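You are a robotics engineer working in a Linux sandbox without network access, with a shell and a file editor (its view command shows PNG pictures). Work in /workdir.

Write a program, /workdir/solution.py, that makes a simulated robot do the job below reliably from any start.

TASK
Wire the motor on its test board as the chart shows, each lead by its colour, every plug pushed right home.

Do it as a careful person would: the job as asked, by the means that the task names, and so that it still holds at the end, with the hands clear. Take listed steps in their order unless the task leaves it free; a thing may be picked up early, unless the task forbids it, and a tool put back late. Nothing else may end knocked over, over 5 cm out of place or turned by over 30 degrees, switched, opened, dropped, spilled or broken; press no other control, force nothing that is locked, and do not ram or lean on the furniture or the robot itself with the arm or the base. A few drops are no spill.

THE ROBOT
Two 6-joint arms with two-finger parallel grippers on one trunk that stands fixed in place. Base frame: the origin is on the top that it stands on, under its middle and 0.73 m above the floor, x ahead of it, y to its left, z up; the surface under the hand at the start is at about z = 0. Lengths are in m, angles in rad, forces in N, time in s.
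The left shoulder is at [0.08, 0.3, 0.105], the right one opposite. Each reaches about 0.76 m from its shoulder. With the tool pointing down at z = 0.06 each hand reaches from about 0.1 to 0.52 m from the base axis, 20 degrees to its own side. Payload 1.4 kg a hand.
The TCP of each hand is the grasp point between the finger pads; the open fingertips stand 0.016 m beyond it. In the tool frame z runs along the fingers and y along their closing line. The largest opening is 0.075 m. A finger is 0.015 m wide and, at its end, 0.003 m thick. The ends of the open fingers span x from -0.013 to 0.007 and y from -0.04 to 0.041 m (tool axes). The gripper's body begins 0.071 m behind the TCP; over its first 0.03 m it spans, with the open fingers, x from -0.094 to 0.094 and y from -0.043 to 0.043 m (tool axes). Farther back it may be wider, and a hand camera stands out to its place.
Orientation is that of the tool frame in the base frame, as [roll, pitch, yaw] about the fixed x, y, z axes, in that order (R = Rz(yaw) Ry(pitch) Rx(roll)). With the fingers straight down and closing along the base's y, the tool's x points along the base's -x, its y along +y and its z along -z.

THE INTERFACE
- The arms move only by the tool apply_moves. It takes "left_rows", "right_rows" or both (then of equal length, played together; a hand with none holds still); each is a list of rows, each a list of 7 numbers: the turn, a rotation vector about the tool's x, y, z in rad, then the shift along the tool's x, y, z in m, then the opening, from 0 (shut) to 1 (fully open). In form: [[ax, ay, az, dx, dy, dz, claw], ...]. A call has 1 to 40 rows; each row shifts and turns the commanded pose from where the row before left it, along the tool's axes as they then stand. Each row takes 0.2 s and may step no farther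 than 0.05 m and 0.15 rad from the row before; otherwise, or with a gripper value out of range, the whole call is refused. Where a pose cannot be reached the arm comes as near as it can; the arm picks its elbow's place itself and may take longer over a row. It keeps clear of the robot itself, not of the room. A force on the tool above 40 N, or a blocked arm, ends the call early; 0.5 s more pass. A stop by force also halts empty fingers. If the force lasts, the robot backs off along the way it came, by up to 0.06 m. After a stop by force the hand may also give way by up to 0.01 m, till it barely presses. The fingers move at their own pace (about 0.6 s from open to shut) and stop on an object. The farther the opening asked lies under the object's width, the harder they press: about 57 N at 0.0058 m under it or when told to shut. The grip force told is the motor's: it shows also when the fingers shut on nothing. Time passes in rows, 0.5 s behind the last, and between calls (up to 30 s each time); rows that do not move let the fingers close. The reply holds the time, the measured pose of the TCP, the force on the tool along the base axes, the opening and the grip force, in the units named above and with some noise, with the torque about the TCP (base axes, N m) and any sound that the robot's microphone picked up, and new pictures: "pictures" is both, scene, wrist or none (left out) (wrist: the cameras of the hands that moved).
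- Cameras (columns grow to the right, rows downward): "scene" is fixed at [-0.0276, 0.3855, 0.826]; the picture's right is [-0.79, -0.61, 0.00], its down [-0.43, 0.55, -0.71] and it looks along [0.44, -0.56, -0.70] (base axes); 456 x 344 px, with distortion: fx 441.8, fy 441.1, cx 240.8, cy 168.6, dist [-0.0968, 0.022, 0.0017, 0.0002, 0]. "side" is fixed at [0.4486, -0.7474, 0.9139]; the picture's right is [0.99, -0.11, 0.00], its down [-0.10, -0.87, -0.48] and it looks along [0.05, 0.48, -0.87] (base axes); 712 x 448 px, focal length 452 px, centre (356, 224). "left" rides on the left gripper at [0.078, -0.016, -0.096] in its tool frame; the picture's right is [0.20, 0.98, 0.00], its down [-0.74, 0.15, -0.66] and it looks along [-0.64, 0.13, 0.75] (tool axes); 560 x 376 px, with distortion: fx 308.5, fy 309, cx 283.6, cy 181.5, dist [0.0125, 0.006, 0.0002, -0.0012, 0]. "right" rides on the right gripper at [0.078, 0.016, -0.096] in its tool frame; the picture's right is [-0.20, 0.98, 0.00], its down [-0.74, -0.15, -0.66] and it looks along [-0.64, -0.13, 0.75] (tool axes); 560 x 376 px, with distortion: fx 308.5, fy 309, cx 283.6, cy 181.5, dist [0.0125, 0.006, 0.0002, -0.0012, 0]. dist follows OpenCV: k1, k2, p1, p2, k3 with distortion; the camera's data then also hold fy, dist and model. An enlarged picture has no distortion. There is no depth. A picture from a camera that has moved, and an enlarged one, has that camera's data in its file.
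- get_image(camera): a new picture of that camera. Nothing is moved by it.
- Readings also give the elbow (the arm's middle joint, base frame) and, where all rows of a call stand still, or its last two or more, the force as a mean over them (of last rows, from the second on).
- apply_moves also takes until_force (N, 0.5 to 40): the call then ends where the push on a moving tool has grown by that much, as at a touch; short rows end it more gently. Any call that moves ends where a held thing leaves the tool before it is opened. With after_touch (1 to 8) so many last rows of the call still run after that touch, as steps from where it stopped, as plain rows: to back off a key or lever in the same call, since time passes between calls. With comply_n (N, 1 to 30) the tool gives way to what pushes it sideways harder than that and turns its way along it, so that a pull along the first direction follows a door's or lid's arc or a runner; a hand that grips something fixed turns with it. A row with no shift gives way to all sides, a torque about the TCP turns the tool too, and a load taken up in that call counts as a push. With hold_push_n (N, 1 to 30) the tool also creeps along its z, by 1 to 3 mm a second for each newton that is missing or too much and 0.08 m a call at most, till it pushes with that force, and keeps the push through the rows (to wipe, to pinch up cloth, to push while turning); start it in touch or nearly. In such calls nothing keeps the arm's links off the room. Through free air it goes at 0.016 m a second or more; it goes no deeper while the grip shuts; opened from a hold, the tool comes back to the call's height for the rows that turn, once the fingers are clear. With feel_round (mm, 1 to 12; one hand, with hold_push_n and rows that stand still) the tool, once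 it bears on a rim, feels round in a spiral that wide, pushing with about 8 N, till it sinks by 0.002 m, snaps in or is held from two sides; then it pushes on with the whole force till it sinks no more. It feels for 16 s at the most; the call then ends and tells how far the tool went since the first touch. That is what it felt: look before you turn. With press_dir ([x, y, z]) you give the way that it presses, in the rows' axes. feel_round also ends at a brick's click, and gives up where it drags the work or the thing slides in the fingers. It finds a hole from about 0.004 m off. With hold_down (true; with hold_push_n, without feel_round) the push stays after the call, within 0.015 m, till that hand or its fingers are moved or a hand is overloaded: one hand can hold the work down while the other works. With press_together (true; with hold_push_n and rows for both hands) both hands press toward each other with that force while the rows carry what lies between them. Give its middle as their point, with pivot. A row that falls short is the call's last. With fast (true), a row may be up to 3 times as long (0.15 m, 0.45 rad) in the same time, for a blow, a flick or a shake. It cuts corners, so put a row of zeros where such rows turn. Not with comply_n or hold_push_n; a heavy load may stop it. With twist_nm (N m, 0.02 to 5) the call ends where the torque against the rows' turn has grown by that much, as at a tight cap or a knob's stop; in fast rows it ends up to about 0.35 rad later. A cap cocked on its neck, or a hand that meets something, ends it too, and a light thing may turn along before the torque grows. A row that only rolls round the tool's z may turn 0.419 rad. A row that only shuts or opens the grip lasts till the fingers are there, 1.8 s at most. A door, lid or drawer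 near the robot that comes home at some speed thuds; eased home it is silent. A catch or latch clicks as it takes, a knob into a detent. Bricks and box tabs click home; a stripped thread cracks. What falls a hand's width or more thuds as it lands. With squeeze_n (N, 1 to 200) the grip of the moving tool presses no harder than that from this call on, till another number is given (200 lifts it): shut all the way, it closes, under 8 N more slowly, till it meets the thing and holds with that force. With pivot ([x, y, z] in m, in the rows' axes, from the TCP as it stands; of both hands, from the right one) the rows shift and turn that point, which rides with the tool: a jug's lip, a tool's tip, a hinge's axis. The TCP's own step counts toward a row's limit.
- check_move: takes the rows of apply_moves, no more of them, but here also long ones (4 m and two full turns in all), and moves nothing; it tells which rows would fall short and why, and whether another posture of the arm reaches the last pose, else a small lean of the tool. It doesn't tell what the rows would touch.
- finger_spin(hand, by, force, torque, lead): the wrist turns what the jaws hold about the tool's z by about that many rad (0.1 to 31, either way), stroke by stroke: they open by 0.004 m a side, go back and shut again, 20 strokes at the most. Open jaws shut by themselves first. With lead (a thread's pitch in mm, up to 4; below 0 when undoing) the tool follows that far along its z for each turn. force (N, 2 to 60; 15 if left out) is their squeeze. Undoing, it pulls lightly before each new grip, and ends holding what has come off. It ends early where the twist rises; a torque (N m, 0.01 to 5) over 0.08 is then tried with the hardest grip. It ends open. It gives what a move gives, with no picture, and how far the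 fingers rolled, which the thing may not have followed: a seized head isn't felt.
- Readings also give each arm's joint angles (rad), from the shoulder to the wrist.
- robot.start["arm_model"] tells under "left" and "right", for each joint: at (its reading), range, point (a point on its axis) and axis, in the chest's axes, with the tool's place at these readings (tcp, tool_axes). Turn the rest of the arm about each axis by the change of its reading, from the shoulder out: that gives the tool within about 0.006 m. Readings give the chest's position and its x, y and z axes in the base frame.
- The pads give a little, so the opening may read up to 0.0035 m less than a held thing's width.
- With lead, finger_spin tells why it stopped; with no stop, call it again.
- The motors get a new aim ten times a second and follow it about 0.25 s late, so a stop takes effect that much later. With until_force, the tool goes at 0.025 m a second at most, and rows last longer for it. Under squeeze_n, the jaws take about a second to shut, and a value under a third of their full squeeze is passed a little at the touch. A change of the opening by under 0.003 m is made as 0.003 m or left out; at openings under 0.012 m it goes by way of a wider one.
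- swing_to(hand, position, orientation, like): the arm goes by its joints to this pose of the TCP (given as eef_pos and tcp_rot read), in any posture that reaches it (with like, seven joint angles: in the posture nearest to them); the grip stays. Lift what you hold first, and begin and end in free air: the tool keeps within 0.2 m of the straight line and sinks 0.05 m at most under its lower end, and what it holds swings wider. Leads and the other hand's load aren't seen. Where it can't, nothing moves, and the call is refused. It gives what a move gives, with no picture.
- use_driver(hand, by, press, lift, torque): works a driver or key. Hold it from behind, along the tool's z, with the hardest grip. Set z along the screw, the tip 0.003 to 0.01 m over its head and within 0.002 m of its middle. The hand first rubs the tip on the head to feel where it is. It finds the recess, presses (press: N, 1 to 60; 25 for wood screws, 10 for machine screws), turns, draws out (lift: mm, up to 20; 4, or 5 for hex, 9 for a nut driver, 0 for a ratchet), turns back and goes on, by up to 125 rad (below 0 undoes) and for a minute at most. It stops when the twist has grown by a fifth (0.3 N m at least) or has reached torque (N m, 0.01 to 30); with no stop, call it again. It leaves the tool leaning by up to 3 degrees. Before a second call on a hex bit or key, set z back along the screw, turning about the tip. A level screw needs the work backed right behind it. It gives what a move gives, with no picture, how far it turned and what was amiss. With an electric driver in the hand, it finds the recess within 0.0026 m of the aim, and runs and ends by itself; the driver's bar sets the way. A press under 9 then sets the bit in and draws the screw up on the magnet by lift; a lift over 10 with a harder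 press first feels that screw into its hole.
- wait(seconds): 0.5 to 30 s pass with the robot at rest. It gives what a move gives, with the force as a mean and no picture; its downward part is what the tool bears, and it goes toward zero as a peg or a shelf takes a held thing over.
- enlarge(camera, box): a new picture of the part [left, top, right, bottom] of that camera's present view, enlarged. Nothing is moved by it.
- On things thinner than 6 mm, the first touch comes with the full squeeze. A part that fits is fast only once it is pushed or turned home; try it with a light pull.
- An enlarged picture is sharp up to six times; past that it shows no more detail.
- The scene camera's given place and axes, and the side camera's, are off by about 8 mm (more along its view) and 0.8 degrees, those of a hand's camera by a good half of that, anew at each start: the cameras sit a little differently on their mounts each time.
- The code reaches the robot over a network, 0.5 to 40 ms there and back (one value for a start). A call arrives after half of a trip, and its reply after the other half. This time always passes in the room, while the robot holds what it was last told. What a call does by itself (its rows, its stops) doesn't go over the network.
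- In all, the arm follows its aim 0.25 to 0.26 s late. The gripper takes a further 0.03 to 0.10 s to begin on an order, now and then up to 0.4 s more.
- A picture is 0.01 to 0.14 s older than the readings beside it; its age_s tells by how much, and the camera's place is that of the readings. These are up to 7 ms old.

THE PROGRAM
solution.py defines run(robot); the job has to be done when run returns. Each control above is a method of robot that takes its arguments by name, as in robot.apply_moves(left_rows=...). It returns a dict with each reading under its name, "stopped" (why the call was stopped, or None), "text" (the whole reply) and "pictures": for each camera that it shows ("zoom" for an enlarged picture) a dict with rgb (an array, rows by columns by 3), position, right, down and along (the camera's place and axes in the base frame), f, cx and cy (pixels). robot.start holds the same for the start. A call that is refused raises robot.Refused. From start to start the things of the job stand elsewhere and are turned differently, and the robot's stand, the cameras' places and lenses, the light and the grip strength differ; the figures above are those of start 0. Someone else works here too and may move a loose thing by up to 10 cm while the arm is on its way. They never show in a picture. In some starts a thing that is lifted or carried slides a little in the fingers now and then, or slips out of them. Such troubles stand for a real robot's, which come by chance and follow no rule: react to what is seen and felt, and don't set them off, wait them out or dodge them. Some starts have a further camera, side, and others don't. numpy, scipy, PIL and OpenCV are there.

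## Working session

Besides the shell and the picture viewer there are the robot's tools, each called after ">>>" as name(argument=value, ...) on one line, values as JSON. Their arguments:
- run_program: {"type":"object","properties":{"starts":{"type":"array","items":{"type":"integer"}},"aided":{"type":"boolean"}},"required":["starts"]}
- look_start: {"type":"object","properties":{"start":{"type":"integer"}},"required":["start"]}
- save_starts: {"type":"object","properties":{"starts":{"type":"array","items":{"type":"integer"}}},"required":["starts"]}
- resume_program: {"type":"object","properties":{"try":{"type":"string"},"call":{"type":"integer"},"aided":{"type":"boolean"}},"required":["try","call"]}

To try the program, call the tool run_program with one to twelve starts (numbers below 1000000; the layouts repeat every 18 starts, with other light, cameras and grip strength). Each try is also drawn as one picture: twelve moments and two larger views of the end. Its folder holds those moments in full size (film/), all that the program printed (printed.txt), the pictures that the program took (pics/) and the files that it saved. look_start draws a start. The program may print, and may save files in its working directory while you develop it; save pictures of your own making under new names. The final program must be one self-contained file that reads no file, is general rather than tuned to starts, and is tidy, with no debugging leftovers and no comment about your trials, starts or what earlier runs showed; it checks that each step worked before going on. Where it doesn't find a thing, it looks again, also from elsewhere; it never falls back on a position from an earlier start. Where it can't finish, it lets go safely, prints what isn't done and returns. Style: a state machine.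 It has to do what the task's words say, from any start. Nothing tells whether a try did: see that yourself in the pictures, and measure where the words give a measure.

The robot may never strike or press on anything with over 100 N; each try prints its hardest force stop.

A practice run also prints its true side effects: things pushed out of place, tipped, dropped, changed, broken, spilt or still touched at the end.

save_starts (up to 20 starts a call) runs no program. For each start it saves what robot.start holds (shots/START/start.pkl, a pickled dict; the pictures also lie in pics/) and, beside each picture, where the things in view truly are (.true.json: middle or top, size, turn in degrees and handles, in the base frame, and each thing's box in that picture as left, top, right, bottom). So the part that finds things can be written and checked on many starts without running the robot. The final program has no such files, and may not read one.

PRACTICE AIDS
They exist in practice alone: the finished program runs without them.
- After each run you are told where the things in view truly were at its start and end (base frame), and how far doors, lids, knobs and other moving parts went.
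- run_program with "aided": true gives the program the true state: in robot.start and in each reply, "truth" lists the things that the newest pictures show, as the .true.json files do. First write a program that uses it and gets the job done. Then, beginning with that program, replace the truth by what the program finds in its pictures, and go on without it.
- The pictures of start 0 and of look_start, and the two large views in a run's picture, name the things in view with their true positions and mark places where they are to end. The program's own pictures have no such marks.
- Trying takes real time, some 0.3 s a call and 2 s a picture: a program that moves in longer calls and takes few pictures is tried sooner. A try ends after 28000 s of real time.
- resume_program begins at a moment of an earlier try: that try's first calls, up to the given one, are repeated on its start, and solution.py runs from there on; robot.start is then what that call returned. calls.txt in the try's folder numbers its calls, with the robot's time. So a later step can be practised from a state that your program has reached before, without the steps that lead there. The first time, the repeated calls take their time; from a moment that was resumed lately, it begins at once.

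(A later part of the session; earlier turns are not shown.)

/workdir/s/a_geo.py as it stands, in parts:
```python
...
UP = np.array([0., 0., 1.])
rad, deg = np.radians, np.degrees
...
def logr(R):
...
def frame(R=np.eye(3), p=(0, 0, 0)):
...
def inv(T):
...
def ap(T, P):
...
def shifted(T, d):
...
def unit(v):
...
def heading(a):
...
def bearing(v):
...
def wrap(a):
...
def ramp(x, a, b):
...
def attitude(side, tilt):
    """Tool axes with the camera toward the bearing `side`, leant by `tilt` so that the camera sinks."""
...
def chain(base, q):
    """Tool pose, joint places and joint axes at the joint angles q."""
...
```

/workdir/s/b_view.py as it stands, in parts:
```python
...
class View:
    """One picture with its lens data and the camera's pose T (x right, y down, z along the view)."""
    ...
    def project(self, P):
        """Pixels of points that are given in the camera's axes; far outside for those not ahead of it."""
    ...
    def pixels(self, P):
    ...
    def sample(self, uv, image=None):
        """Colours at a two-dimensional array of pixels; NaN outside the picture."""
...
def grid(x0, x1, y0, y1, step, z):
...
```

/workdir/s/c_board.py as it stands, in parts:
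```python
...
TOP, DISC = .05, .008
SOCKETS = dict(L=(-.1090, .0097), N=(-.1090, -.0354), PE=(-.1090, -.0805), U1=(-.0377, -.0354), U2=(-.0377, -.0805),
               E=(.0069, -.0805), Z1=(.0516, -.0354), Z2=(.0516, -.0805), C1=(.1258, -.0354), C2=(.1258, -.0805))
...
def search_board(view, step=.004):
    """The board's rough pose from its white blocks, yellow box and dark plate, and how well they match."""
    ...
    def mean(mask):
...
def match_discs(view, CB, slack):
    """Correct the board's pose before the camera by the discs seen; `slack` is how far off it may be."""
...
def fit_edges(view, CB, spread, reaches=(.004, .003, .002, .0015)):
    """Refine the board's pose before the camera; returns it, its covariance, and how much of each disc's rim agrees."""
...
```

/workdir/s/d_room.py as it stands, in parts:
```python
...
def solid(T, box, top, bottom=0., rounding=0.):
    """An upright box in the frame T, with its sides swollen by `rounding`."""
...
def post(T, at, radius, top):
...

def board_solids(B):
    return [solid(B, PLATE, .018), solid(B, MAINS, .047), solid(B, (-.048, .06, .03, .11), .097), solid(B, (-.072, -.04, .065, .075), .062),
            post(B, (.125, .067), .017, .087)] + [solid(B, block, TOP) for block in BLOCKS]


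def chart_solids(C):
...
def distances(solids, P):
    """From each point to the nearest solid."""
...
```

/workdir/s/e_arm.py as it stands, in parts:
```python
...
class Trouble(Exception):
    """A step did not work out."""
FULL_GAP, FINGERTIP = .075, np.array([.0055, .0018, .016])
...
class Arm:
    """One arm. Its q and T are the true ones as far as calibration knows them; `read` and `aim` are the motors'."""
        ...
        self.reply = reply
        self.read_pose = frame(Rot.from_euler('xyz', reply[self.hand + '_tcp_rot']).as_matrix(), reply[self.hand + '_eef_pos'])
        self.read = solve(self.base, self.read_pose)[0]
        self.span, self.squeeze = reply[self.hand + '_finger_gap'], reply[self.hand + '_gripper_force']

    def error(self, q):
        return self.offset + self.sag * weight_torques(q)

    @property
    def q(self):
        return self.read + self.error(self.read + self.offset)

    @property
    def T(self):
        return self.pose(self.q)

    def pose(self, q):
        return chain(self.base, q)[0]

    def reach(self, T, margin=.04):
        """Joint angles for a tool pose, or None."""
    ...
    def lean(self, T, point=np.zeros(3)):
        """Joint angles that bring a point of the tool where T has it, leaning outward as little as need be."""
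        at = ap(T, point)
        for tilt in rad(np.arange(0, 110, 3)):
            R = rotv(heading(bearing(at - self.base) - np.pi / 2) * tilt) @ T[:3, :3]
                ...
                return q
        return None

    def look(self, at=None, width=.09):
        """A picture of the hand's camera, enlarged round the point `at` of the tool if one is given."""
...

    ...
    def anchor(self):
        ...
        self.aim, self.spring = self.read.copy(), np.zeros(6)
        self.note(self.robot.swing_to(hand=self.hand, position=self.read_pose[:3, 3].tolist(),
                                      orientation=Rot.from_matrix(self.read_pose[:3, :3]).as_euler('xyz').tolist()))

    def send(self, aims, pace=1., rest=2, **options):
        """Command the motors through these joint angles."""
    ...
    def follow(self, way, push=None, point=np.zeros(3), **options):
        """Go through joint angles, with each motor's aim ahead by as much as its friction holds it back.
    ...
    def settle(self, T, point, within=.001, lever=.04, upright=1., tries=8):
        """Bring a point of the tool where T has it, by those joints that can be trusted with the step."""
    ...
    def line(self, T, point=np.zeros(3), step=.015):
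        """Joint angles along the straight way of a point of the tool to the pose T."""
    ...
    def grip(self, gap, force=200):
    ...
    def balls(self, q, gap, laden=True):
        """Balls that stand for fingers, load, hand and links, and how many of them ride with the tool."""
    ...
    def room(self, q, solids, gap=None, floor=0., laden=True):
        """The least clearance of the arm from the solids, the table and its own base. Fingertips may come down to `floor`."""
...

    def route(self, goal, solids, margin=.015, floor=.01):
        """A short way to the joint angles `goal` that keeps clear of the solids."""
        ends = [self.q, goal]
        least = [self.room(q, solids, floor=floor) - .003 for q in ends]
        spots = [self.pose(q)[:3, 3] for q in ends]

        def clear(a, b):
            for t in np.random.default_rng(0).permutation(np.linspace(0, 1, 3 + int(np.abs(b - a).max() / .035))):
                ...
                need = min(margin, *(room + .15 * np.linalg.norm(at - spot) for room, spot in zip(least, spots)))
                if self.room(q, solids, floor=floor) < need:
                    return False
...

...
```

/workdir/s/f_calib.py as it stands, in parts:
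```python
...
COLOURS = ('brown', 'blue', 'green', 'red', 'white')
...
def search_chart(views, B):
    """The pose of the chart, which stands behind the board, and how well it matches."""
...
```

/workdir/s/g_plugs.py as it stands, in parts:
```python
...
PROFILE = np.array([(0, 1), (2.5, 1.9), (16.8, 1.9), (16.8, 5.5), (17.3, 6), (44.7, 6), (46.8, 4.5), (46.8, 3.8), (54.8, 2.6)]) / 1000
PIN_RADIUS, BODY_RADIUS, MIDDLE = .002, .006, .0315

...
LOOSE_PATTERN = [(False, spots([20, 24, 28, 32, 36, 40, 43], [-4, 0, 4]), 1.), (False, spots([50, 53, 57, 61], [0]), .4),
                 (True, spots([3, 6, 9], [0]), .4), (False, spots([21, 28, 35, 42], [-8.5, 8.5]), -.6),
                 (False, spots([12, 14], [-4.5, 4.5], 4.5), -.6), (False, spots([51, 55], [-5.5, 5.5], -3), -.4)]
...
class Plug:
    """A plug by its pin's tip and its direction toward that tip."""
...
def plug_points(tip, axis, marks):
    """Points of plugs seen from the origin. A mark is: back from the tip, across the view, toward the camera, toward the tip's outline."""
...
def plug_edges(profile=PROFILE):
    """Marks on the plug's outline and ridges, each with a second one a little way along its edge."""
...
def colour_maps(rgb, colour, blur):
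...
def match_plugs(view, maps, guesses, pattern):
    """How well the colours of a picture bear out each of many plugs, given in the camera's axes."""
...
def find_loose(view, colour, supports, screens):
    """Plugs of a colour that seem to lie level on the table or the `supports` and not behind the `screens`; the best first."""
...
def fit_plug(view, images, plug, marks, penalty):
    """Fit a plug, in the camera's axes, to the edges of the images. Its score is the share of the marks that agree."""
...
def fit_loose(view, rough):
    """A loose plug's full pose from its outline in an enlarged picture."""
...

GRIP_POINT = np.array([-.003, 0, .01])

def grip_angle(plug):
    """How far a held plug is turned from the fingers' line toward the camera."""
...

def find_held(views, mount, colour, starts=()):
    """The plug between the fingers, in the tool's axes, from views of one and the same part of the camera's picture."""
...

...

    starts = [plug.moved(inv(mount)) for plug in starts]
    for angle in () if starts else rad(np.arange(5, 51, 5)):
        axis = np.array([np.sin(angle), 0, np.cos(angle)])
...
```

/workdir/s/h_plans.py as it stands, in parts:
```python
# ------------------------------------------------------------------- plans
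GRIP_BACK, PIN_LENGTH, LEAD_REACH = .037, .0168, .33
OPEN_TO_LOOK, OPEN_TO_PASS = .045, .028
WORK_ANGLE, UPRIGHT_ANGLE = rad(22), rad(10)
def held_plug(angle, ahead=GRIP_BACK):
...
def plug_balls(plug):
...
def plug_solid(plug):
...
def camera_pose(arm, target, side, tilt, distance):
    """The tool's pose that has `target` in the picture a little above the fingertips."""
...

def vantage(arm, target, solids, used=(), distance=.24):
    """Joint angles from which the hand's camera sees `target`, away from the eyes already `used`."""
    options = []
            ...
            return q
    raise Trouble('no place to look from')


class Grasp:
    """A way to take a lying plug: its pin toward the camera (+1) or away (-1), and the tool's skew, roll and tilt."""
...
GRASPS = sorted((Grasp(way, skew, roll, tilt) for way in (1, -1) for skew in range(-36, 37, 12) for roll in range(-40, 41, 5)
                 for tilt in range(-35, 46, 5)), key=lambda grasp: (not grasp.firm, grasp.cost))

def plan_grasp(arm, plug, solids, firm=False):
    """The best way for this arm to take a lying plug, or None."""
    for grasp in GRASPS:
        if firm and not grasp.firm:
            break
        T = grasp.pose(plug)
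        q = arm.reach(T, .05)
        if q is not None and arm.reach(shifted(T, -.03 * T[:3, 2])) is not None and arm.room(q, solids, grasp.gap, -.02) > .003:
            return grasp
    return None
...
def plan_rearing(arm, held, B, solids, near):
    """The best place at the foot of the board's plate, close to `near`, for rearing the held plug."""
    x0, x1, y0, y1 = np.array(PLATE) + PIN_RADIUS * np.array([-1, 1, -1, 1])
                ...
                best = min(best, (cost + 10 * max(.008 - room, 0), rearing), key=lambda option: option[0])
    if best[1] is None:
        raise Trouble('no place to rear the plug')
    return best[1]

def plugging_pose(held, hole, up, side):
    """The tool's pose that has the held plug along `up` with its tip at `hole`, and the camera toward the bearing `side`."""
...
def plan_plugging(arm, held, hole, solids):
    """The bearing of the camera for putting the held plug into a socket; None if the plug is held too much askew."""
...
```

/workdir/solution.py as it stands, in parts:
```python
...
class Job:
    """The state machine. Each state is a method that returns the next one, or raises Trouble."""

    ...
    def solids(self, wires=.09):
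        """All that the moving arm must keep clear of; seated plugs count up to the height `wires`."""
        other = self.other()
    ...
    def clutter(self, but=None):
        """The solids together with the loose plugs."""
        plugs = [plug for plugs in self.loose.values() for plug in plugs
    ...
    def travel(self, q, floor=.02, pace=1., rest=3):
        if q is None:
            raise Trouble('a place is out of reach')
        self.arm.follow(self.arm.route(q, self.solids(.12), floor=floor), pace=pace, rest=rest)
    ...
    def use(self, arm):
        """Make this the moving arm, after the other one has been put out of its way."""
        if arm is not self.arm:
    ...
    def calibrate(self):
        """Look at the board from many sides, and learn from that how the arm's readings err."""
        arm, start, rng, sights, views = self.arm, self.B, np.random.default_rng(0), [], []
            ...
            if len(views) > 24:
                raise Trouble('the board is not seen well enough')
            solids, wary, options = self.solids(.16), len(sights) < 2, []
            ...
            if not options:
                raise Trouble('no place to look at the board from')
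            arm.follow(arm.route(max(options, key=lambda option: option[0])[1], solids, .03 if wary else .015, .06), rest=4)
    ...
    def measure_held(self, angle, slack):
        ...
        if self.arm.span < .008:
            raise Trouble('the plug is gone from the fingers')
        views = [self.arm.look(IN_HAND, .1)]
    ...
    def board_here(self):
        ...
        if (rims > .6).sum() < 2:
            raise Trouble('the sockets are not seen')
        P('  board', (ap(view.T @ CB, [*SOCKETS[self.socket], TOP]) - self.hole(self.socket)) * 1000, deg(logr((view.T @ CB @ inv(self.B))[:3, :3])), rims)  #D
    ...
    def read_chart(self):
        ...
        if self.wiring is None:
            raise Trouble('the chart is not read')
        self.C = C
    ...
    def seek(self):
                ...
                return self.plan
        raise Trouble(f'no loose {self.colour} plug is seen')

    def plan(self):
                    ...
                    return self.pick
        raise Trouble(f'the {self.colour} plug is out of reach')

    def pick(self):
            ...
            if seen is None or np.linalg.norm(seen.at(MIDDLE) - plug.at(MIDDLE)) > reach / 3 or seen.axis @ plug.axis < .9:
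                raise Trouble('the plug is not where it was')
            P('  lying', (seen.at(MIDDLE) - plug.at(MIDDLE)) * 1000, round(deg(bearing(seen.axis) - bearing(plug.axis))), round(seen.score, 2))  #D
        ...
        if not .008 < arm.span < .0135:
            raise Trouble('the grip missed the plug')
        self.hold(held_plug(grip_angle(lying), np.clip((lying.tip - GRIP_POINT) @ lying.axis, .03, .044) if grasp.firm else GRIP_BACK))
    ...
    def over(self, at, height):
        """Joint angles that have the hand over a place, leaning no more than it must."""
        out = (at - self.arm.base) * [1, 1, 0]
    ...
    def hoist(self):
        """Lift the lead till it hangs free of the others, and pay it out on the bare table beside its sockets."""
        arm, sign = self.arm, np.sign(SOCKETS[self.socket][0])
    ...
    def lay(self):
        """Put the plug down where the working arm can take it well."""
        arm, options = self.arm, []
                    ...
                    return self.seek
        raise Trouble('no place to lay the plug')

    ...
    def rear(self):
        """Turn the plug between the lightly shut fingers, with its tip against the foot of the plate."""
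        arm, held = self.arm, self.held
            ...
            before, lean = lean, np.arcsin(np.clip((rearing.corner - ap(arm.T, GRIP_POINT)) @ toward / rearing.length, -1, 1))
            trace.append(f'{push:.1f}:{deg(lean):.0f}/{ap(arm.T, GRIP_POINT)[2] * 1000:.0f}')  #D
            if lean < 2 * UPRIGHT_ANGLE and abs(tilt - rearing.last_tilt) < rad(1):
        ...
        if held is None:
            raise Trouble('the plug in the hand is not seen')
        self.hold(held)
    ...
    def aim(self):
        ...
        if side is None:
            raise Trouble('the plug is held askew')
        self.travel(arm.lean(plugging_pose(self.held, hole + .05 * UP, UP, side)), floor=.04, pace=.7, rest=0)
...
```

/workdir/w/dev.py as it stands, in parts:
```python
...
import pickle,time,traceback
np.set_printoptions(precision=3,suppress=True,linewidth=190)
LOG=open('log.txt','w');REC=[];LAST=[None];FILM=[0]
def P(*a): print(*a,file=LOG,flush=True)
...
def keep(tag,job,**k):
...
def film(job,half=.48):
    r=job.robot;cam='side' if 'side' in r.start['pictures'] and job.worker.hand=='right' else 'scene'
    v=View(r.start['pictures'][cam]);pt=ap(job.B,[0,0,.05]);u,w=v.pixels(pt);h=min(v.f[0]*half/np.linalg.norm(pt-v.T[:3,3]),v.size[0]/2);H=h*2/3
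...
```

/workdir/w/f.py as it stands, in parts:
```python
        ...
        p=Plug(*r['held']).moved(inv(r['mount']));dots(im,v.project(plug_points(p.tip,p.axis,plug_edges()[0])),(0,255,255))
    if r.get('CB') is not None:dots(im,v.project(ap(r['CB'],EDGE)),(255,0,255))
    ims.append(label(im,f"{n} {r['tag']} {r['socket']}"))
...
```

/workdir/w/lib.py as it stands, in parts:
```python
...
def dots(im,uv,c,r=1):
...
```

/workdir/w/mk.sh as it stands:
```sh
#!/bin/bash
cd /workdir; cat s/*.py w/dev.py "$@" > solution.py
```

View /workdir/runs/031_start13/film.png

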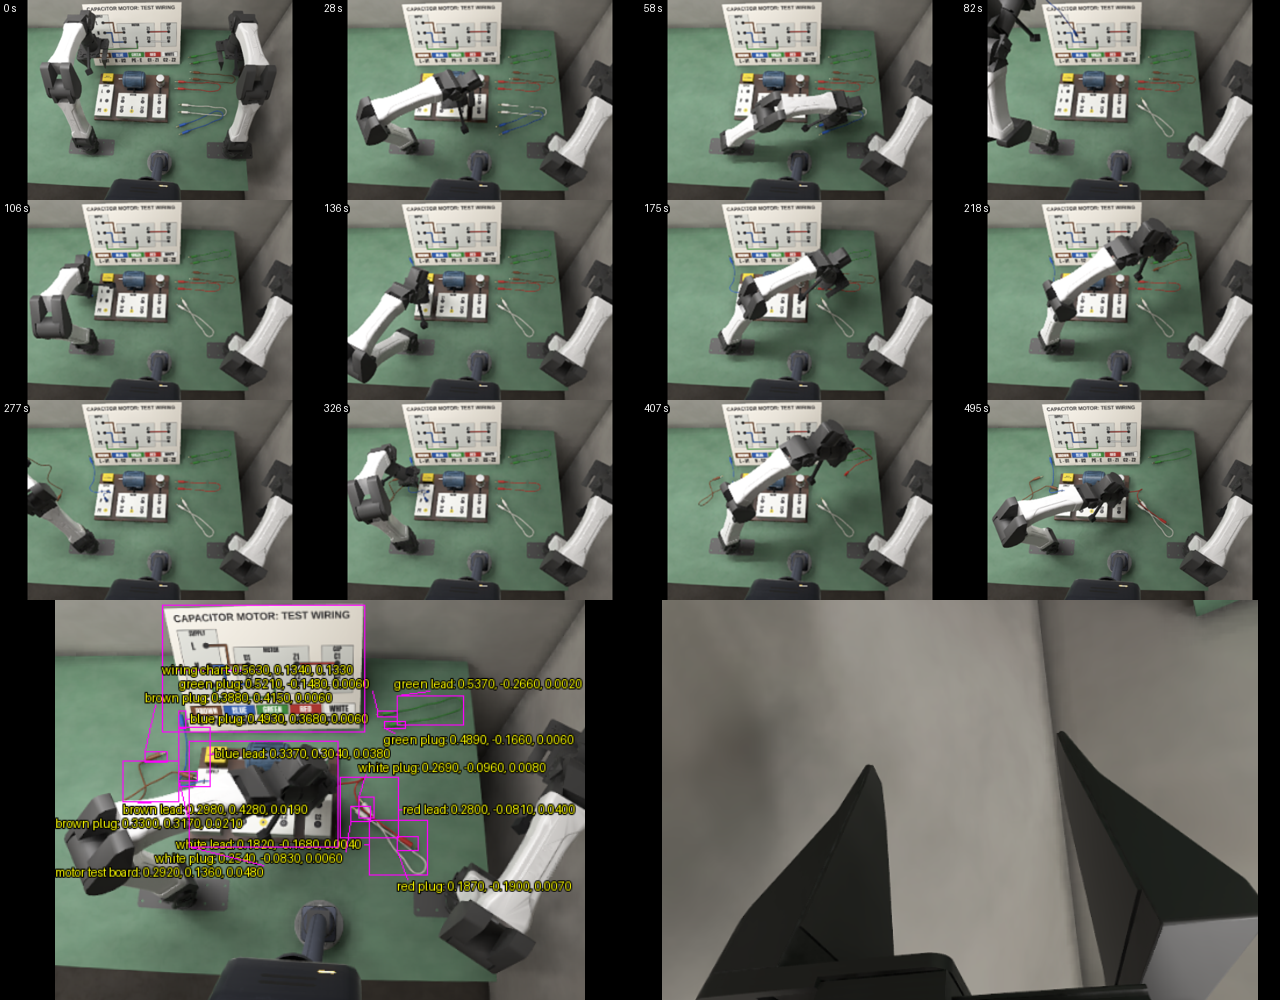

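```bash
cd /workdir; cp s/i_job.py w/i_old.py; cp s/h_plans.py w/h_old.py
python3 - <<'E'
import re
def sub(f,a,b,n=1):
    s=open(f).read();assert s.count(a)>=1,(f,a);open(f,'w').write(s.replace(a,b) if n==0 else s.replace(a,b,n))
# leash
sub('s/e_arm.py',"def route(self, goal, solids, margin=.015, floor=.01):\n        \"\"\"A short way to the joint angles `goal` that keeps clear of the solids.\"\"\"",
"def route(self, goal, solids, margin=.015, floor=.01, leash=None):\n        \"\"\"A short way to the joint angles `goal` that keeps clear of the solids and within the `leash` (a place and a length).\"\"\"")
sub('s/e_arm.py',"                if self.room(q, solids, floor=floor) < need:","                if self.room(q, solids, floor=floor) < need or leash and np.linalg.norm(at - leash[0]) > slack:")
sub('s/e_arm.py',"        spots = [self.pose(q)[:3, 3] for q in ends]\n","        spots = [self.pose(q)[:3, 3] for q in ends]\n        slack = leash and max(leash[1], *np.linalg.norm(spots - leash[0], axis=1) + .015)\n")
sub('s/e_arm.py',"    def look(self, at=None, width=.09):","    @property\n    def eye(self):\n        return ap(self.T, self.mount[:3, 3])\n\n    def look(self, at=None, width=.09):")
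sub('s/d_room.py',"def board_solids(B):","def cube(at, half):\n    return solid(frame(p=at), (-half, half, -half, half), half, -half)\n\n\ndef board_solids(B):")
sub('s/g_plugs.py',"GRIP_POINT = np.array","""def fit_standing(view, colour, home):
    \"\"\"How far a plug stands out of its socket, where it would be `home`, and how well the picture bears that out.\"\"\"
    home, marks = home.moved(inv(view.T)), plug_edges()
    image = np.sqrt(cv2.GaussianBlur(view.rgb, (0, 0), .7) + 4)

    def penalty(plug):
        return np.r_[np.cross(plug.tip - home.tip, home.axis) / .0003, np.cross(plug.axis, home.axis) / .008]

    plug = max((fit_plug(view, [image], Plug(home.at(out), home.axis), marks[:, marks[0, :, 0] > PIN_LENGTH - 1e-4], penalty)
                for out in (0, .004, .01)), key=lambda plug: plug.score)
    tint = match_plugs(view, colour_maps(view.rgb, colour, 2), plug, LOOSE_PATTERN[:1])[0]
    return (home.tip - plug.tip) @ home.axis, plug.score * ramp(tint, .2, .5)


GRIP_POINT = np.array""")
sub('s/g_plugs.py',"PIN_RADIUS, BODY_RADIUS, MIDDLE = .002, .006, .0315","PIN_RADIUS, PIN_LENGTH, BODY_RADIUS, MIDDLE = .002, .0168, .006, .0315")
sub('s/g_plugs.py',"def find_held(views, mount, colour, starts=()):","def find_held(views, mount, colour, starts=(), angles=range(5, 51, 5)):")
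sub('s/g_plugs.py',"for angle in () if starts else rad(np.arange(5, 51, 5)):","for angle in rad(angles):")
sub('s/h_plans.py',"GRIP_BACK, PIN_LENGTH, LEAD_REACH = .037, .0168, .33","GRIP_BACK, LEAD_REACH = .037, .3")
sub('s/h_plans.py',"def vantage(arm, target, solids, used=(), distance=.24):\n    \"\"\"Joint angles from which the hand's camera sees `target`, away from the eyes already `used`.\"\"\"",
"def vantage(arm, target, solids, used=(), distance=.28):\n    \"\"\"Joint angles from which the hand's camera sees `target`, away from the eyes already `used`; None if there are none.\"\"\"")
sub('s/h_plans.py',"    raise Trouble('no place to look from')","    return None")
sub('s/h_plans.py',"arm.room(q, solids, grasp.gap, -.02) > .003:\n            return grasp","""arm.room(q, solids, grasp.gap, -.02) > need:
            return grasp""")
sub('s/h_plans.py',"""    for grasp in GRASPS:
        if firm and not grasp.firm:
            break
        T = grasp.pose(plug)
        q = arm.reach(T, .05)
        if q is not None and arm.reach(shifted(T, -.03 * T[:3, 2])) is not None and""","""    on_top = plug.at(GRIP_BACK)[2] > .02
    need = -.003 if on_top else .003
    for grasp in GRASPS:
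        T = grasp.pose(plug)
        q = arm.reach(T, .05)
        if q is not None and arm.reach(shifted(T, -.03 * T[:3, 2])) is not None and""")
sub('s/h_plans.py',"def plan_grasp(arm, plug, solids, firm=False):","def plan_grasp(arm, plug, solids):")
sub('s/h_plans.py',"close to `near`, for rearing the held plug.\"\"\"","close to `near`, for rearing the held plug; or None.\"\"\"")
sub('s/h_plans.py',"    if best[1] is None:\n        raise Trouble('no place to rear the plug')\n","")
E
cat > s/i_job.py <<'E'


# ------------------------------------------------------------------ the job
ORDER = ('brown', 'blue', 'green', 'red', 'white')
HOIST, ROUND, ROUNDS = .54, 8, 3
IN_HAND = np.array([.012, 0, .022])
AROUND = [(.27, .03, 0), (.3, .22, 0), (.27, -.16, 0), (.06, -.22, 0), (-.3, -.08, 0), (-.3, .14, 0), (0, 0, 0), (-.47, .05, 0), (.46, .05, 0)]


class Job:
    """The state machine. Each state is a method that returns the next one, or raises Trouble."""

    def __init__(self, robot):
        self.robot = robot
        self.arms = [Arm(robot, hand) for hand in ('left', 'right')]
        self.arm = self.worker = self.B = self.C = self.wiring = self.held = self.anchor = self.landed = None
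        self.calibrated, self.views, self.seated, self.eyes = [], [], {}, []
        self.loose, self.tries = {colour: [] for colour in COLOURS}, dict.fromkeys(COLOURS, 0)
        self.setbacks = self.inspections = 0
        self.fixtures = [post(np.eye(4), (.02, 0), .045, 1.)]
        self.fixtures += [cube(picture['position'], .07) for name, picture in robot.start['pictures'].items() if name in ('scene', 'side')]

    # ---- what stands in the room
    def other(self):
        return self.arms[self.arm is self.arms[0]]

    def standing(self, height):
        return [post(self.B, SOCKETS[name], BODY_RADIUS, height) for name in self.seated if name != self.socket]

    def solids(self, wires=.09):
        """All that the moving arm must keep clear of; seated plugs count up to the height `wires`."""
        other = self.other()
        chart = [solid(self.B, (-.28, .28, .125, .45), .28)] if self.C is None else chart_solids(self.C)
        limbs = [cube(ball[:3], ball[3]) for ball in other.balls(other.q, FULL_GAP)[0][::-2]]
        return np.array(self.fixtures + [post(np.eye(4), other.base, .07, .17)] + board_solids(self.B) + chart + limbs + self.standing(wires))

    def clutter(self):
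        """The solids together with the loose plugs."""
        return np.array([*self.solids(), *(plug_solid(plug) for plugs in self.loose.values() for plug in plugs)])

    def hole(self, name):
        return ap(self.B, [*SOCKETS[name], TOP])

    def ends(self, colour):
        """A lead's sockets, the one nearer to the board's edge first."""
        return sorted(self.wiring[colour], key=lambda name: -abs(SOCKETS[name][0]))

    # ---- moving
    def travel(self, q, floor=.02, pace=1., rest=3):
        if q is None:
            raise Trouble('a place is out of reach')
        leash = (self.anchor, LEAD_REACH) if self.held and self.anchor is not None else None
        self.arm.follow(self.arm.route(q, self.solids(.12), floor=floor, leash=leash), pace=pace, rest=rest)

    def shift(self, by, pace=.5, rest=3):
        self.arm.follow(self.arm.line(shifted(self.arm.T, by)), pace=pace, rest=rest)

    def over(self, at, height):
        """Joint angles that have the hand over a place, leaning no more than it must."""
        out = (at - self.arm.base) * [1, 1, 0]
        at = self.arm.base + unit(out) * np.clip(np.linalg.norm(out), .2 + .2 * height, .62 - .2 * height) + height * UP
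        return self.arm.lean(frame(attitude(bearing(-out), 0), at))

    def hold(self, plug):
        self.held = plug
        self.arm.load = np.zeros((0, 4)) if plug is None else plug_balls(plug)

    def grips(self):
        return self.arm.gap == 0 and .008 < self.arm.span < .0135

    def let_go(self):
        self.arm.grip(OPEN_TO_PASS)
        self.hold(None)
        self.shift(.05 * unit(UP - self.arm.T[:3, 2]))

    def park(self):
        q = np.array([self.arm.q[0], -.55, .35, 1., 0, 0])
        self.travel(q, rest=0)
        self.travel(np.r_[np.sign(self.arm.base[1]) * .6, q[1:]])

    def use(self, arm):
        """Make this the moving arm, after the other one has been put out of its way."""
        if arm is not self.arm:
            self.arm = self.arms[arm is self.arms[0]]
            self.park()
            self.arm = arm
        if arm not in self.calibrated:
            self.calibrate()

    # ---- seeing
    def calibrate(self):
        """Look at the board from many sides, and learn from that how the arm's readings err."""
        arm, start, rng, sights, views = self.arm, self.B, np.random.default_rng(0), [], []
        arm.gap = FULL_GAP
        while len(sights) < 8:
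            if len(views) > 24:
                raise Trouble('the board is not seen well enough')
            solids, wary, options = self.solids(.16), len(sights) < 2, []
            for _ in range(600):
                target = ap(self.B, [rng.uniform(-.1, .12), rng.uniform(-.1, -.03), TOP])
                q = arm.reach(camera_pose(arm, target, bearing(arm.base - target) + rng.uniform(-1.7, 1.7), rng.uniform(0, .7),
                                          rng.uniform(.28 if wary else .19, .42)), .1)
                if q is not None and arm.room(q, solids, floor=.08) > (.03 if wary else .02):
                    novelty = min([np.linalg.norm((q - read) * [2, 1, 1, 1, 2, 1]) for read, _ in views] + [9])
                    options.append((novelty - .4 * np.linalg.norm(q - arm.q), q))
            if not options:
                raise Trouble('no place to look at the board from')
            arm.follow(arm.route(max(options, key=lambda option: option[0])[1], solids, .03 if wary else .015, .06), rest=4)
            view = arm.look()
            views.append((arm.read, view))
            CB = match_discs(view, inv(view.T) @ self.B, .06 if len(sights) < 3 else .025)
            if CB is not None:
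                CB, covariance, rims = fit_edges(view, CB, .01)
                if (rims > .6).sum() >= 3:
                    sights.append((arm.read, view, CB, covariance))
                    self.B, misfit, tips = calibrate(arm, sights, start, .002 if self.calibrated else .015)
        P('cal', arm.hand, len(views), round(misfit, 2), tips, deg(arm.offset), self.B[:2, 3], deg(bearing(self.B[:, 0])))  #D
        for read, view in views:
            view.T = arm.pose(read + arm.error(read + arm.offset)) @ arm.mount
            self.views.append(view)
        if self.calibrated:
            self.B = start
        self.calibrated.append(arm)

    def survey(self):
        """Bring the places of the loose plugs up to date from a new picture; returns those of the lead in work that it shows."""
        view, seen = self.arm.look(), {}
        supports, screens = np.array(board_solids(self.B)), np.array(chart_solids(self.C)[:1] + self.standing(.09))
        for colour, known in self.loose.items():
            count = sum(name not in self.seated for name in self.wiring[colour])
            seen[colour] = [plug for plug in find_loose(view, colour, supports, screens) if plug.score > 1.2][:count] if count else []
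            hidden = [plug for plug in known if np.isnan(view.sample(view.pixels(plug.at(np.array([[0, MIDDLE]]))))).any()
                      and all(np.linalg.norm(plug.tip - other.tip) > .015 for other in seen[colour])]
            self.loose[colour] = (seen[colour] + hidden)[:count]
        import sys; keep(sys._getframe(1).f_code.co_name.replace('refine', 'near'), self, loose={c: [(p.tip, p.axis, p.score) for p in ps] for c, ps in seen.items()})  #D
        return seen[self.colour]

    def refine(self):
        """Find the plug that is to be picked again, now from close by; None if it is not seen."""
        plug = min(self.survey(), key=lambda other: np.linalg.norm(other.at(MIDDLE) - self.plug.at(MIDDLE)), default=None)
        if plug is None:
            return None
        fit = fit_loose(self.arm.look(ap(inv(self.arm.T), plug.at(MIDDLE))), plug)
        P('  lying', (plug.at(MIDDLE) - self.plug.at(MIDDLE)) * 1000, round(deg(wrap(bearing(plug.axis) - bearing(self.plug.axis)))), round(plug.score, 2), 'fit', (fit.at(MIDDLE) - plug.at(MIDDLE)) * 1000, deg([wrap(bearing(fit.axis) - bearing(plug.axis)), fit.axis[2]]), round(fit.score, 2))  #D
        keep('lying', self, rough=(plug.tip, plug.axis), fit=(fit.tip, fit.axis))  #D
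        return fit if fit.score > .45 and np.linalg.norm(fit.at(MIDDLE) - plug.at(MIDDLE)) < .025 else plug

    def measure_held(self):
        """Find the plug between the fingers; views since it last moved there count together."""
        arm, before = self.arm, self.held
        if not self.grips():
            raise Trouble('the plug is gone from the fingers')
        view = arm.look(IN_HAND, .1)
        plug = find_held([view], arm.mount, self.colour, [before])
        P('  held', plug.tip * 1000, deg([grip_angle(plug), plug.axis[1]]), round(plug.score, 2)); keep('held', self, held=(plug.tip, plug.axis))  #D
        moved = np.linalg.norm(np.cross(plug.tip - before.tip, unit(before.tip - arm.mount[:3, 3])))
        if self.held_views and (moved < .001 or plug.score < .4):
            self.held_views.append(view)
            plug = find_held(self.held_views[-3:], arm.mount, self.colour, [before, plug], [])
            P('  both', plug.tip * 1000, deg([grip_angle(plug), plug.axis[1]]), round(plug.score, 2))  #D
        else:
            self.held_views = [view]
        if plug.score < .38:
            raise Trouble('the plug in the hand is not seen')
        self.hold(plug)

    def board_here(self):
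        """The board's pose as the hand's camera has it now, and how much of each socket's rim is seen."""
        view = self.arm.look()
        CB, _, rims = fit_edges(view, inv(view.T) @ self.B, .004)
        if (rims > .6).sum() < 2:
            CB = match_discs(view, inv(view.T) @ self.B, .02)
            if CB is not None:
                CB, _, rims = fit_edges(view, CB, .004)
        keep('board', self, CB=CB)  #D
        if (rims > .5).sum() < 2:
            raise Trouble('the sockets are not seen')
        P('  board', (ap(view.T @ CB, [*SOCKETS[self.socket], TOP]) - self.hole(self.socket)) * 1000, deg(logr((view.T @ CB @ inv(self.B))[:3, :3])), ' '.join(f'{r * 10:.0f}' for r in rims))  #D
        return view.T @ CB, dict(zip(SOCKETS, rims))

    def standing_out(self, board, name):
        """How far the plug in a socket stands out of it; None if that is not to be seen from here."""
        home = Plug(ap(board, [*SOCKETS[name], TOP - PIN_LENGTH]), -board[:3, 2])
        out, score = fit_standing(self.arm.look(ap(inv(self.arm.T), home.at(MIDDLE))), self.seated[name], home)
        P('  out', name, round(out * 1000, 1), round(score, 2)); keep('seated', self, home=(home.tip, home.axis), fit=(home.at(out), home.axis), name=name)  #D
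        return out if score > .45 else None

    # ---- the states: getting ready
    def find_board(self):
        self.socket = None
        score, self.B = search_board(View(self.robot.start['pictures']['scene']))
        self.worker = min(self.arms, key=lambda arm: np.linalg.norm(arm.base - self.B[:3, 3]))
        self.use(self.worker)
        return self.read_chart

    def read_chart(self):
        score, C = search_chart(self.views, self.B)
        self.wiring = read_chart(self.views, C)
        P('chart', round(score, 2), ap(C, [0, .0965, 0]), deg(bearing(C[:, 0])), self.wiring)  #D
        if self.wiring is None:
            raise Trouble('the chart is not read')
        self.C = C
        return self.choose

    def choose(self):
        """Take up the next open socket; a lead that has had many tries waits till the others have had theirs."""
        todo = [(colour, name) for colour in ORDER for name in self.ends(colour)
                if name not in self.seated and self.tries[colour] < ROUND * ROUNDS]
        if not todo:
            return self.inspect
        colour, socket = min(todo, key=lambda item: self.tries[item[0]] // ROUND)
        if socket != self.socket:
            self.setbacks, self.eyes = 0, []
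        self.colour, self.socket = colour, socket
        self.tries[colour] += 1
        self.anchor = next((self.hole(name) + .04 * UP for name in self.wiring[colour] if name in self.seated), None)
        return self.seek

    # ---- the states: fetching a plug
    def seek(self):
        """Look for a loose plug of the lead: where it was last, then all round the board."""
        self.use(self.worker)
        arm, places = self.arm, [plug.at(MIDDLE) for plug in self.loose[self.colour][:1]]
        arm.gap = .015
        around = [at for at in ap(self.B, AROUND) if self.anchor is None or np.linalg.norm(at - self.anchor) < .45]
        for place in places + sorted(around, key=lambda at: np.linalg.norm(at - (places + around)[0])):
            q = vantage(arm, place, self.solids(.16), self.eyes[-8:])
            if q is not None:
                self.travel(q, floor=.06)
                self.eyes.append(arm.eye)
                if self.survey():
                    return self.plan
        raise Trouble(f'no loose {self.colour} plug is seen')

    def elbow_room(self, plug):
        """From the place where a plug is gripped to the nearest other loose plug's axis."""
        others = [other.at(np.linspace(0, .055, 12)) for plugs in self.loose.values() for other in plugs
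                  if np.linalg.norm(other.at(MIDDLE) - plug.at(MIDDLE)) > .008]
        return np.linalg.norm((np.reshape(others, (-1, 3)) - plug.at(GRIP_BACK))[:, :2], axis=1).min(initial=1)

    def plan(self):
        """Settle which plug is taken, by which arm and how."""
        options = []
        for arm in (self.worker, self.other()):
            solids = self.solids() if arm is self.worker else np.array(board_solids(self.B) + chart_solids(self.C) + self.standing(.09))
            for plug in self.loose[self.colour]:
                grasp = plan_grasp(arm, plug, solids)
                if grasp:
                    crowding = np.interp(self.elbow_room(plug), [.012, .028], [40, 0])
                    options.append((grasp.cost + 100 * (not grasp.firm) + 110 * (arm is not self.worker) + crowding, arm, plug, grasp))
            if any(option[3].firm for option in options):
                break
        if not options:
            raise Trouble(f'the {self.colour} plug is out of reach')
        _, arm, self.plug, self.grasp = min(options, key=lambda option: option[0])
        P('  plan', arm.hand, ap(inv(self.B), self.plug.at(MIDDLE)), round(deg(bearing(self.B[:3, :3].T @ self.plug.axis))), round(self.plug.score, 2), self.grasp.way, deg([self.grasp.skew, self.grasp.roll, self.grasp.tilt]))  #D
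        self.use(arm)
        return self.approach

    def approach(self):
        """Go over the plug, till a look from there finds it where it was thought to be."""
        arm = self.arm
        for _ in range(3):
            T = self.grasp.pose(self.plug)
            arm.gap = OPEN_TO_LOOK
            self.travel(arm.lean(shifted(T, -.065 * T[:3, 2])))
            before, plug = self.plug, self.refine()
            grasp = plug and plan_grasp(arm, plug, self.solids())
            if not grasp:
                break
            self.plug, self.grasp = plug, grasp
            change = inv(T) @ grasp.pose(plug)
            if np.linalg.norm(change[:3, 3]) < .02 and np.linalg.norm(logr(change[:3, :3])) < rad(25):
                return self.pick
        raise Trouble('the plug is not where it was')

    def pick(self):
        arm, grasp = self.arm, self.grasp
        T = grasp.pose(self.plug)
        arm.follow(arm.line(shifted(T, -.028 * T[:3, 2])), pace=.6, rest=3)
        plug = self.refine()
        if plug is None or np.linalg.norm(plug.tip - self.plug.tip) > .015:
            raise Trouble('the plug is not where it was')
        T = grasp.pose(plug)
        arm.gap = np.clip(self.elbow_room(plug) - .003, grasp.gap - .01, grasp.gap)
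        arm.settle(shifted(T, -.014 * T[:3, 2]), GRIP_POINT, .0015, upright=.5)
        arm.follow(arm.line(shifted(T, -.002 * UP), step=.005), push=-2 * UP, pace=.3)
        P('  gap', arm.gap)  #D
        arm.grip(0)
        lying = plug.moved(inv(arm.T))
        P('  grip', arm.span, lying.at(GRIP_BACK) * 1000, round(deg(grip_angle(lying))))  #D
        self.shift(.035 * UP)
        film(self); arm.look(np.array([0, 0, .01]), .12); keep('picked', self)  #D
        if not self.grips():
            raise Trouble('the grip missed the plug')
        self.hold(held_plug(grip_angle(lying), np.clip((lying.tip - GRIP_POINT) @ lying.axis, .03, .044)))
        self.plug, self.upright = plug, False
        self.loose[self.colour] = [other for other in self.loose[self.colour] if np.linalg.norm(other.tip - plug.tip) > .01][:self.anchor is None]
        if self.anchor is None and self.landed != self.colour:
            return self.hoist
        return self.rear if grasp.firm and arm is self.worker else self.lay

    def side(self):
        """The side of the board, as the sign of its x, on which the moving arm is to put the lead down."""
        return np.sign(SOCKETS[self.socket][0] if self.arm is self.worker else ap(inv(self.B), self.arm.base)[0])

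    def hoist(self):
        """Lift the lead till it hangs free of the others, and pay it out on the bare table beside its sockets."""
        arm, sign = self.arm, self.side()
        for height in (.15, .3, .42, HOIST):
            self.travel(self.over(self.plug.at(.09), height), pace=.5, rest=0)
        arm.send([], rest=6)
        film(self)  #D
        spots = ap(self.B, grid(.28, .37, -.12, .11, .02, 0).reshape(-1, 3) * [sign, 1, 1])
        self.loose[self.colour] = []
        cost = np.abs(np.linalg.norm(spots - self.hole(self.socket), axis=1) - .22) / 2 + np.abs(np.linalg.norm(spots - arm.base, axis=1) - .33) / 2
        spot = spots[(cost - np.minimum(distances(self.clutter(), spots), .17)).argmin()]
        drop, end = spot - .07 * unit(spot - arm.base), ap(self.B, [.22 * sign, SOCKETS[self.socket][1] / 2, 0])
        self.travel(self.over(drop, HOIST), pace=.4, rest=5)
        for t, height in ((0, .4), (.1, .33), (.5, .25), (.8, .16), (1, .08)):
            self.travel(self.over(drop + t * (end - drop), height), pace=.4, rest=0)
        self.loose[self.colour] = [Plug(spot, unit(spot - end))]
        self.landed = self.colour if arm is self.worker else None
        P('  spot', ap(inv(self.B), spot)); film(self)  #D
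        if self.upright:
            return self.hover
        return self.rear if self.grasp.firm and arm is self.worker else self.lay

    def lay(self):
        """Put the plug down where the working arm can take it well."""
        arm, clutter, way, options = self.arm, self.clutter(), np.sign(grip_angle(self.held)), []
        home = ap(self.B, [.25 * self.side(), -.02, 0]) if self.anchor is None else self.anchor
        for at in ap(self.B, grid(-.33, .34, -.24, .1, .03, BODY_RADIUS).reshape(-1, 3)):
            cost = np.linalg.norm(at - home) + 3 * max(.075 - distances(clutter, at[None])[0], 0)
            cost += abs(np.linalg.norm(at - self.worker.base) - .33) / 2 + .3 * np.linalg.norm(at - arm.T[:3, 3])
            for turn in rad([0, -30, 30, -60, 60]):
                axis = way * heading(bearing(arm.base - at) + turn)
                options.append((cost + .03 * abs(turn), Plug(at + MIDDLE * axis, axis)))
        for _, plug in sorted(options, key=lambda option: option[0]):
            for tilt in sorted(range(0, 36, 5), key=lambda tilt: abs(grip_angle(self.held) - way * np.pi / 2 - rad(tilt))):
                pitch = grip_angle(self.held) - way * np.pi / 2 - rad(tilt)
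                T = shifted(Grasp(way, 0, 0, tilt).pose(plug), (.002 + abs(np.sin(pitch)) * (GRIP_BACK if way * pitch < 0 else .018)) * UP)
                q = arm.reach(T)
                if q is not None and arm.room(q, self.solids(), OPEN_TO_PASS, -.02, False) > .005:
                    self.travel(arm.lean(shifted(T, .04 * UP)), pace=.6, rest=0)
                    arm.follow(arm.line(T), pace=.4)
                    self.loose[self.colour].insert(0, plug)
                    self.let_go()
                    P('  laid', ap(inv(self.B), plug.at(MIDDLE)), tilt); film(self)  #D
                    return self.choose
        raise Trouble('no place to lay the plug')

    def rear(self):
        """Turn the plug between the lightly shut fingers, with its tip against the foot of the plate."""
        arm, held = self.arm, self.held
        rearing = plan_rearing(arm, held, self.B, self.clutter(), self.hole(self.socket) if self.anchor is None else self.anchor)
        if rearing is None:
            return self.lay
        lean, tilt, toward = rearing.lean, rearing.tilt, rearing.toward
        P('  site', ap(inv(self.B), rearing.corner), round(deg(bearing(self.B[:3, :3].T @ toward))), deg([lean, tilt]))  #D
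        T = rearing.pose(lean, tilt)
        self.travel(arm.lean(shifted(T, .035 * UP - .012 * toward)), floor=.01, pace=.7, rest=0)
        arm.follow(arm.line(shifted(T, .002 * UP - .008 * toward)), pace=.5)
        arm.settle(shifted(T, .002 * UP - .008 * toward), held.tip, .002, tries=3)
        arm.follow(arm.line(T, step=.004), push=2.5 * toward, point=held.tip, pace=.3)
        rearing.corner = rearing.corner - toward * (arm.miss(T, GRIP_POINT, 0)[:3] @ toward)
        P('  wall', (arm.miss(T, GRIP_POINT, 0)[:3] @ np.c_[toward, UP] * 1000).round(1))  #D
        arm.grip(0, 1)
        push = 3.5
        trace = []  #D
        for _ in range(20):
            if lean < rad(40):
                tilt += np.clip(rearing.last_tilt - tilt, -rad(7), rad(7))
            aim = arm.lean(rearing.pose(max(lean - rad(12), UPRIGHT_ANGLE), tilt), GRIP_POINT)
            arm.follow([aim], push=push * toward - UP, point=GRIP_POINT, pace=.3)
            before, lean = lean, np.arcsin(np.clip((rearing.corner - ap(arm.T, GRIP_POINT)) @ toward / rearing.length, -1, 1))
            trace.append(f'{push:.1f}:{deg(lean):.0f}/{ap(arm.T, GRIP_POINT)[2] * 1000:.0f}')  #D
            if lean < 2 * UPRIGHT_ANGLE and abs(tilt - rearing.last_tilt) < rad(1):
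                break
            push = np.clip(push + np.interp(before - lean, rad([2, 6, 14]), [.7, 0, -1.]), 1.5, 7)
        P('  arc', *trace)  #D
        arm.grip(0)
        self.hold(held_plug(WORK_ANGLE))
        self.shift(.03 * UP - .025 * toward)
        self.held_views = []
        self.measure_held()
        if not .028 < (self.held.tip - GRIP_POINT) @ self.held.axis < .047:
            raise Trouble('the plug is not held by its body')
        return self.hover

    # ---- the states: plugging it in
    def hover(self):
        arm, hole = self.arm, self.hole(self.socket)
        self.bearing = plan_plugging(arm, self.held, hole, self.solids())
        if self.bearing is None:
            raise Trouble('the plug is held askew')
        self.travel(arm.lean(plugging_pose(self.held, hole + .05 * UP, UP, self.bearing)), floor=.04, pace=.7, rest=0)
        arm.follow(arm.line(plugging_pose(self.held, hole + .015 * UP, UP, self.bearing), self.held.tip), pace=.5, rest=3)
        self.measure_held()
        self.misses = 0
        return self.aim

    def aim(self):
        arm, board = self.arm, self.board_here()[0]
        self.mouth, self.up = ap(board, [*SOCKETS[self.socket], TOP]), board[:3, 2]
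        aside = .0013 * heading(2.4 * self.misses) * (self.misses > 1)
        self.goal = plugging_pose(self.held, self.mouth + aside, self.up, self.bearing)
        arm.follow(arm.line(shifted(self.goal, .005 * self.up), self.held.tip, .004), pace=.3)
        miss = arm.settle(shifted(self.goal, .003 * self.up), self.held.tip, .0008, upright=.3)
        P('  aimed', round(miss * 1000, 1), self.off())  #D
        return self.enter

    def off(self):  #D
        return (self.arm.miss(self.goal, self.held.tip, 57.3) * [1000, 1000, 1000, 1, 1, 1]).round(1)  #D

    def bear(self, force):
        """Push the held plug along its socket; tells whether it was heard to snap in."""
        return 'snap' in self.arm.follow([self.arm.q], push=-force * self.up, point=self.held.tip, pace=.3)

    def enter(self):
        """Set the pin in lightly. If it stands on the rim instead, learn from that touch where its tip is."""
        arm = self.arm
        arm.follow(arm.line(shifted(self.goal, -.005 * self.up), self.held.tip, .003), push=-2 * self.up, point=self.held.tip, pace=.2)
        P('  enter', self.off())  #D
        self.bear(8)
        P('  8 N', self.off())  #D
        if (self.mouth - ap(arm.T, self.held.tip)) @ self.up > .006:
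            return self.press
        self.misses += 1
        self.bear(2)
        self.measure_held()
        board, eye = self.board_here()[0], arm.mount[:3, 3]
        mouth, up = ap(inv(arm.T) @ board, [*SOCKETS[self.socket], TOP]), (inv(arm.T) @ board)[:3, 2]
        tip = eye + (self.held.tip - eye) * ((mouth - eye) @ up) / ((self.held.tip - eye) @ up)
        P('  MISS', (self.held.tip - mouth) * 1000, (tip - mouth) * 1000)  #D
        self.shift(.012 * self.up, .3)
        if self.misses > 5:
            raise Trouble('the pin does not find the socket')
        if np.linalg.norm(tip - self.held.tip) < .005:
            self.hold(Plug(tip, self.held.axis))
        return self.aim

    def press(self):
        """Push harder by steps, till one step after the snap."""
        self.snapped = False
        trace = []  #D
        for force in range(15, 34, 3):
            heard = self.bear(force)
            trace.append(f'{force}:{self.off()[2]}/{self.arm.reply[self.arm.hand + "_contact_force"][2]}' + '*' * heard)  #D
            if self.snapped:
                break
            self.snapped = heard
        P('  press', *trace, self.off())  #D
        self.bear(0)
        return self.release

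    def release(self):
        self.seated[self.socket] = self.colour
        self.loose[self.colour] = self.loose[self.colour][:self.anchor is None]
        self.let_go()
        self.standing_out(self.board_here()[0], self.socket)
        film(self)  #D
        return self.choose

    # ---- the states: putting right
    def regrip(self, name):
        """Take hold of a plug that stands in a socket."""
        self.use(self.worker)
        arm, held, self.socket = self.arm, held_plug(WORK_ANGLE), name
        self.bearing = plan_plugging(arm, held, self.hole(name), self.solids())
        if self.bearing is None:
            raise Trouble('the plug in the socket is out of reach')
        arm.gap = OPEN_TO_PASS + .006
        self.travel(arm.lean(plugging_pose(held, self.hole(name) + .03 * UP, UP, self.bearing)))
        board = self.board_here()[0]
        out = self.standing_out(board, name) or 0
        self.mouth, self.up = ap(board, [*SOCKETS[name], TOP]), board[:3, 2]
        self.goal = plugging_pose(held, self.mouth, self.up, self.bearing)
        T = shifted(self.goal, (out - PIN_LENGTH) * self.up)
        arm.follow(arm.line(T), pace=.4)
        arm.settle(T, GRIP_POINT, .0015, tries=4)
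        arm.grip(0)
        if not self.grips():
            raise Trouble('the grip missed the plug')
        self.hold(held)

    def unplug(self):
        """Draw the lead's first plug again, so that the lead can be paid out afresh."""
        self.regrip(next(name for name in self.wiring[self.colour] if name in self.seated))
        start = ap(self.arm.T, self.held.tip)
        for force in range(6, 34, 3):
            self.bear(-force)
            P('  pull', force, self.off())  #D
            if (ap(self.arm.T, self.held.tip) - start) @ self.up > .02:
                break
        else:
            raise Trouble('the plug does not come out')
        del self.seated[self.socket]
        self.anchor, self.upright, self.held_views, self.setbacks = None, True, [], 0
        self.shift(.03 * UP)
        self.plug = self.held.moved(self.arm.T)
        return self.hoist

    def inspect(self):
        self.use(self.worker)
        self.socket = None
        self.arm.gap = .015
        for names in (('L', 'N', 'PE'), ('U1', 'U2', 'E'), ('Z1', 'Z2', 'C1', 'C2')):  #D
            for _ in range(2):  #D
                q = vantage(self.arm, np.mean([self.hole(name) for name in names], 0) + .02 * UP, self.solids(.2), self.eyes[-2:], .22)  #D
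                if q is None: continue  #D
                self.travel(q, floor=.1); self.eyes.append(self.arm.eye); self.socket = names[0]  #D
                try: board = self.board_here()[0]  #D
                except Trouble: P('  no board'); continue  #D
                finally: self.socket = None  #D
                for name in names:  #D
                    if name in self.seated: self.standing_out(board, name)  #D
        return self.finish

    def finish(self):
        self.park()
        film(self, .3)  #D
        for colour in COLOURS:
            for name in self.wiring[colour]:
                if name not in self.seated:
                    print(f'Not done: the {colour} lead is not plugged into {name}.')
        return None

    def recover(self, state):
        """What to do after a state has had trouble."""
        self.setbacks += 1
        if self.wiring is None or state in (self.finish, self.inspect):
            return None
        if self.held and self.grips() and state not in (self.lay, self.unplug, self.press):
            return self.lay
        if self.arm.gap == 0:
            self.let_go()
        if self.anchor is not None and state != self.unplug and self.setbacks % 3 == 0:
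            return self.unplug
        return self.choose


def run(robot):
    job = Job(robot)
    state = job.find_board
    while state:
        P(state.__name__, getattr(job, 'colour', ''), getattr(job, 'socket', ''), 'call', robot.calls)  #D
        try:
            state = state()
        except Trouble as why:
            P('TROUBLE', why); film(job)  #D
            TROUBLES.append(why)  #D
            if len(TROUBLES) > 7: return  #D
            state = job.recover(state)
E
python3 - <<'E'
s=open('w/dev.py').read()
s=s.replace("LAST=[None];","LAST=[None];TROUBLES=[];").replace("np.set_printoptions(precision=3,","np.set_printoptions(precision=3,")
open('w/dev.py','w').write(s)
s=open('w/f.py').read()
s=s.replace("    if r.get('CB')","""    if 'fit' in r:
        p=Plug(*r['fit']).moved(inv(v.T));dots(im,v.project(plug_points(p.tip,p.axis,plug_edges()[0])),(0,255,255))
    if r.get('CB')""")
open('w/f.py','w').write(s)
E
bash w/mk.sh; python3 -c "
exec(open('w/lib.py').read())
print(chain([.06,.3,0],[.6,-.55,.35,1,0,0]))"
```

```text
(array([[-0.5921, -0.5646,  0.575 ,  0.2631],
       [-0.405 ,  0.8253,  0.3934,  0.4389],
       [-0.6967,  0.    , -0.7174,  0.2345],
       [ 0.    ,  0.    ,  0.    ,  1.    ]]), array([[ 0.06  ,  0.3   ,  0.    ],
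       [ 0.0765,  0.3113,  0.105 ],
       [-0.0374,  0.2334,  0.3301],
       [ 0.151 ,  0.3622,  0.4375],
       [ 0.1935,  0.3913,  0.3845],
       [ 0.1935,  0.3913,  0.3845]]), array([[ 0.    ,  0.    ,  1.    ],
       [-0.5646,  0.8253,  0.    ],
       [-0.5646,  0.8253,  0.    ],
       [-0.5646,  0.8253,  0.    ],
       [ 0.5921,  0.405 ,  0.6967],
       [ 0.575 ,  0.3934, -0.7174]]))
```

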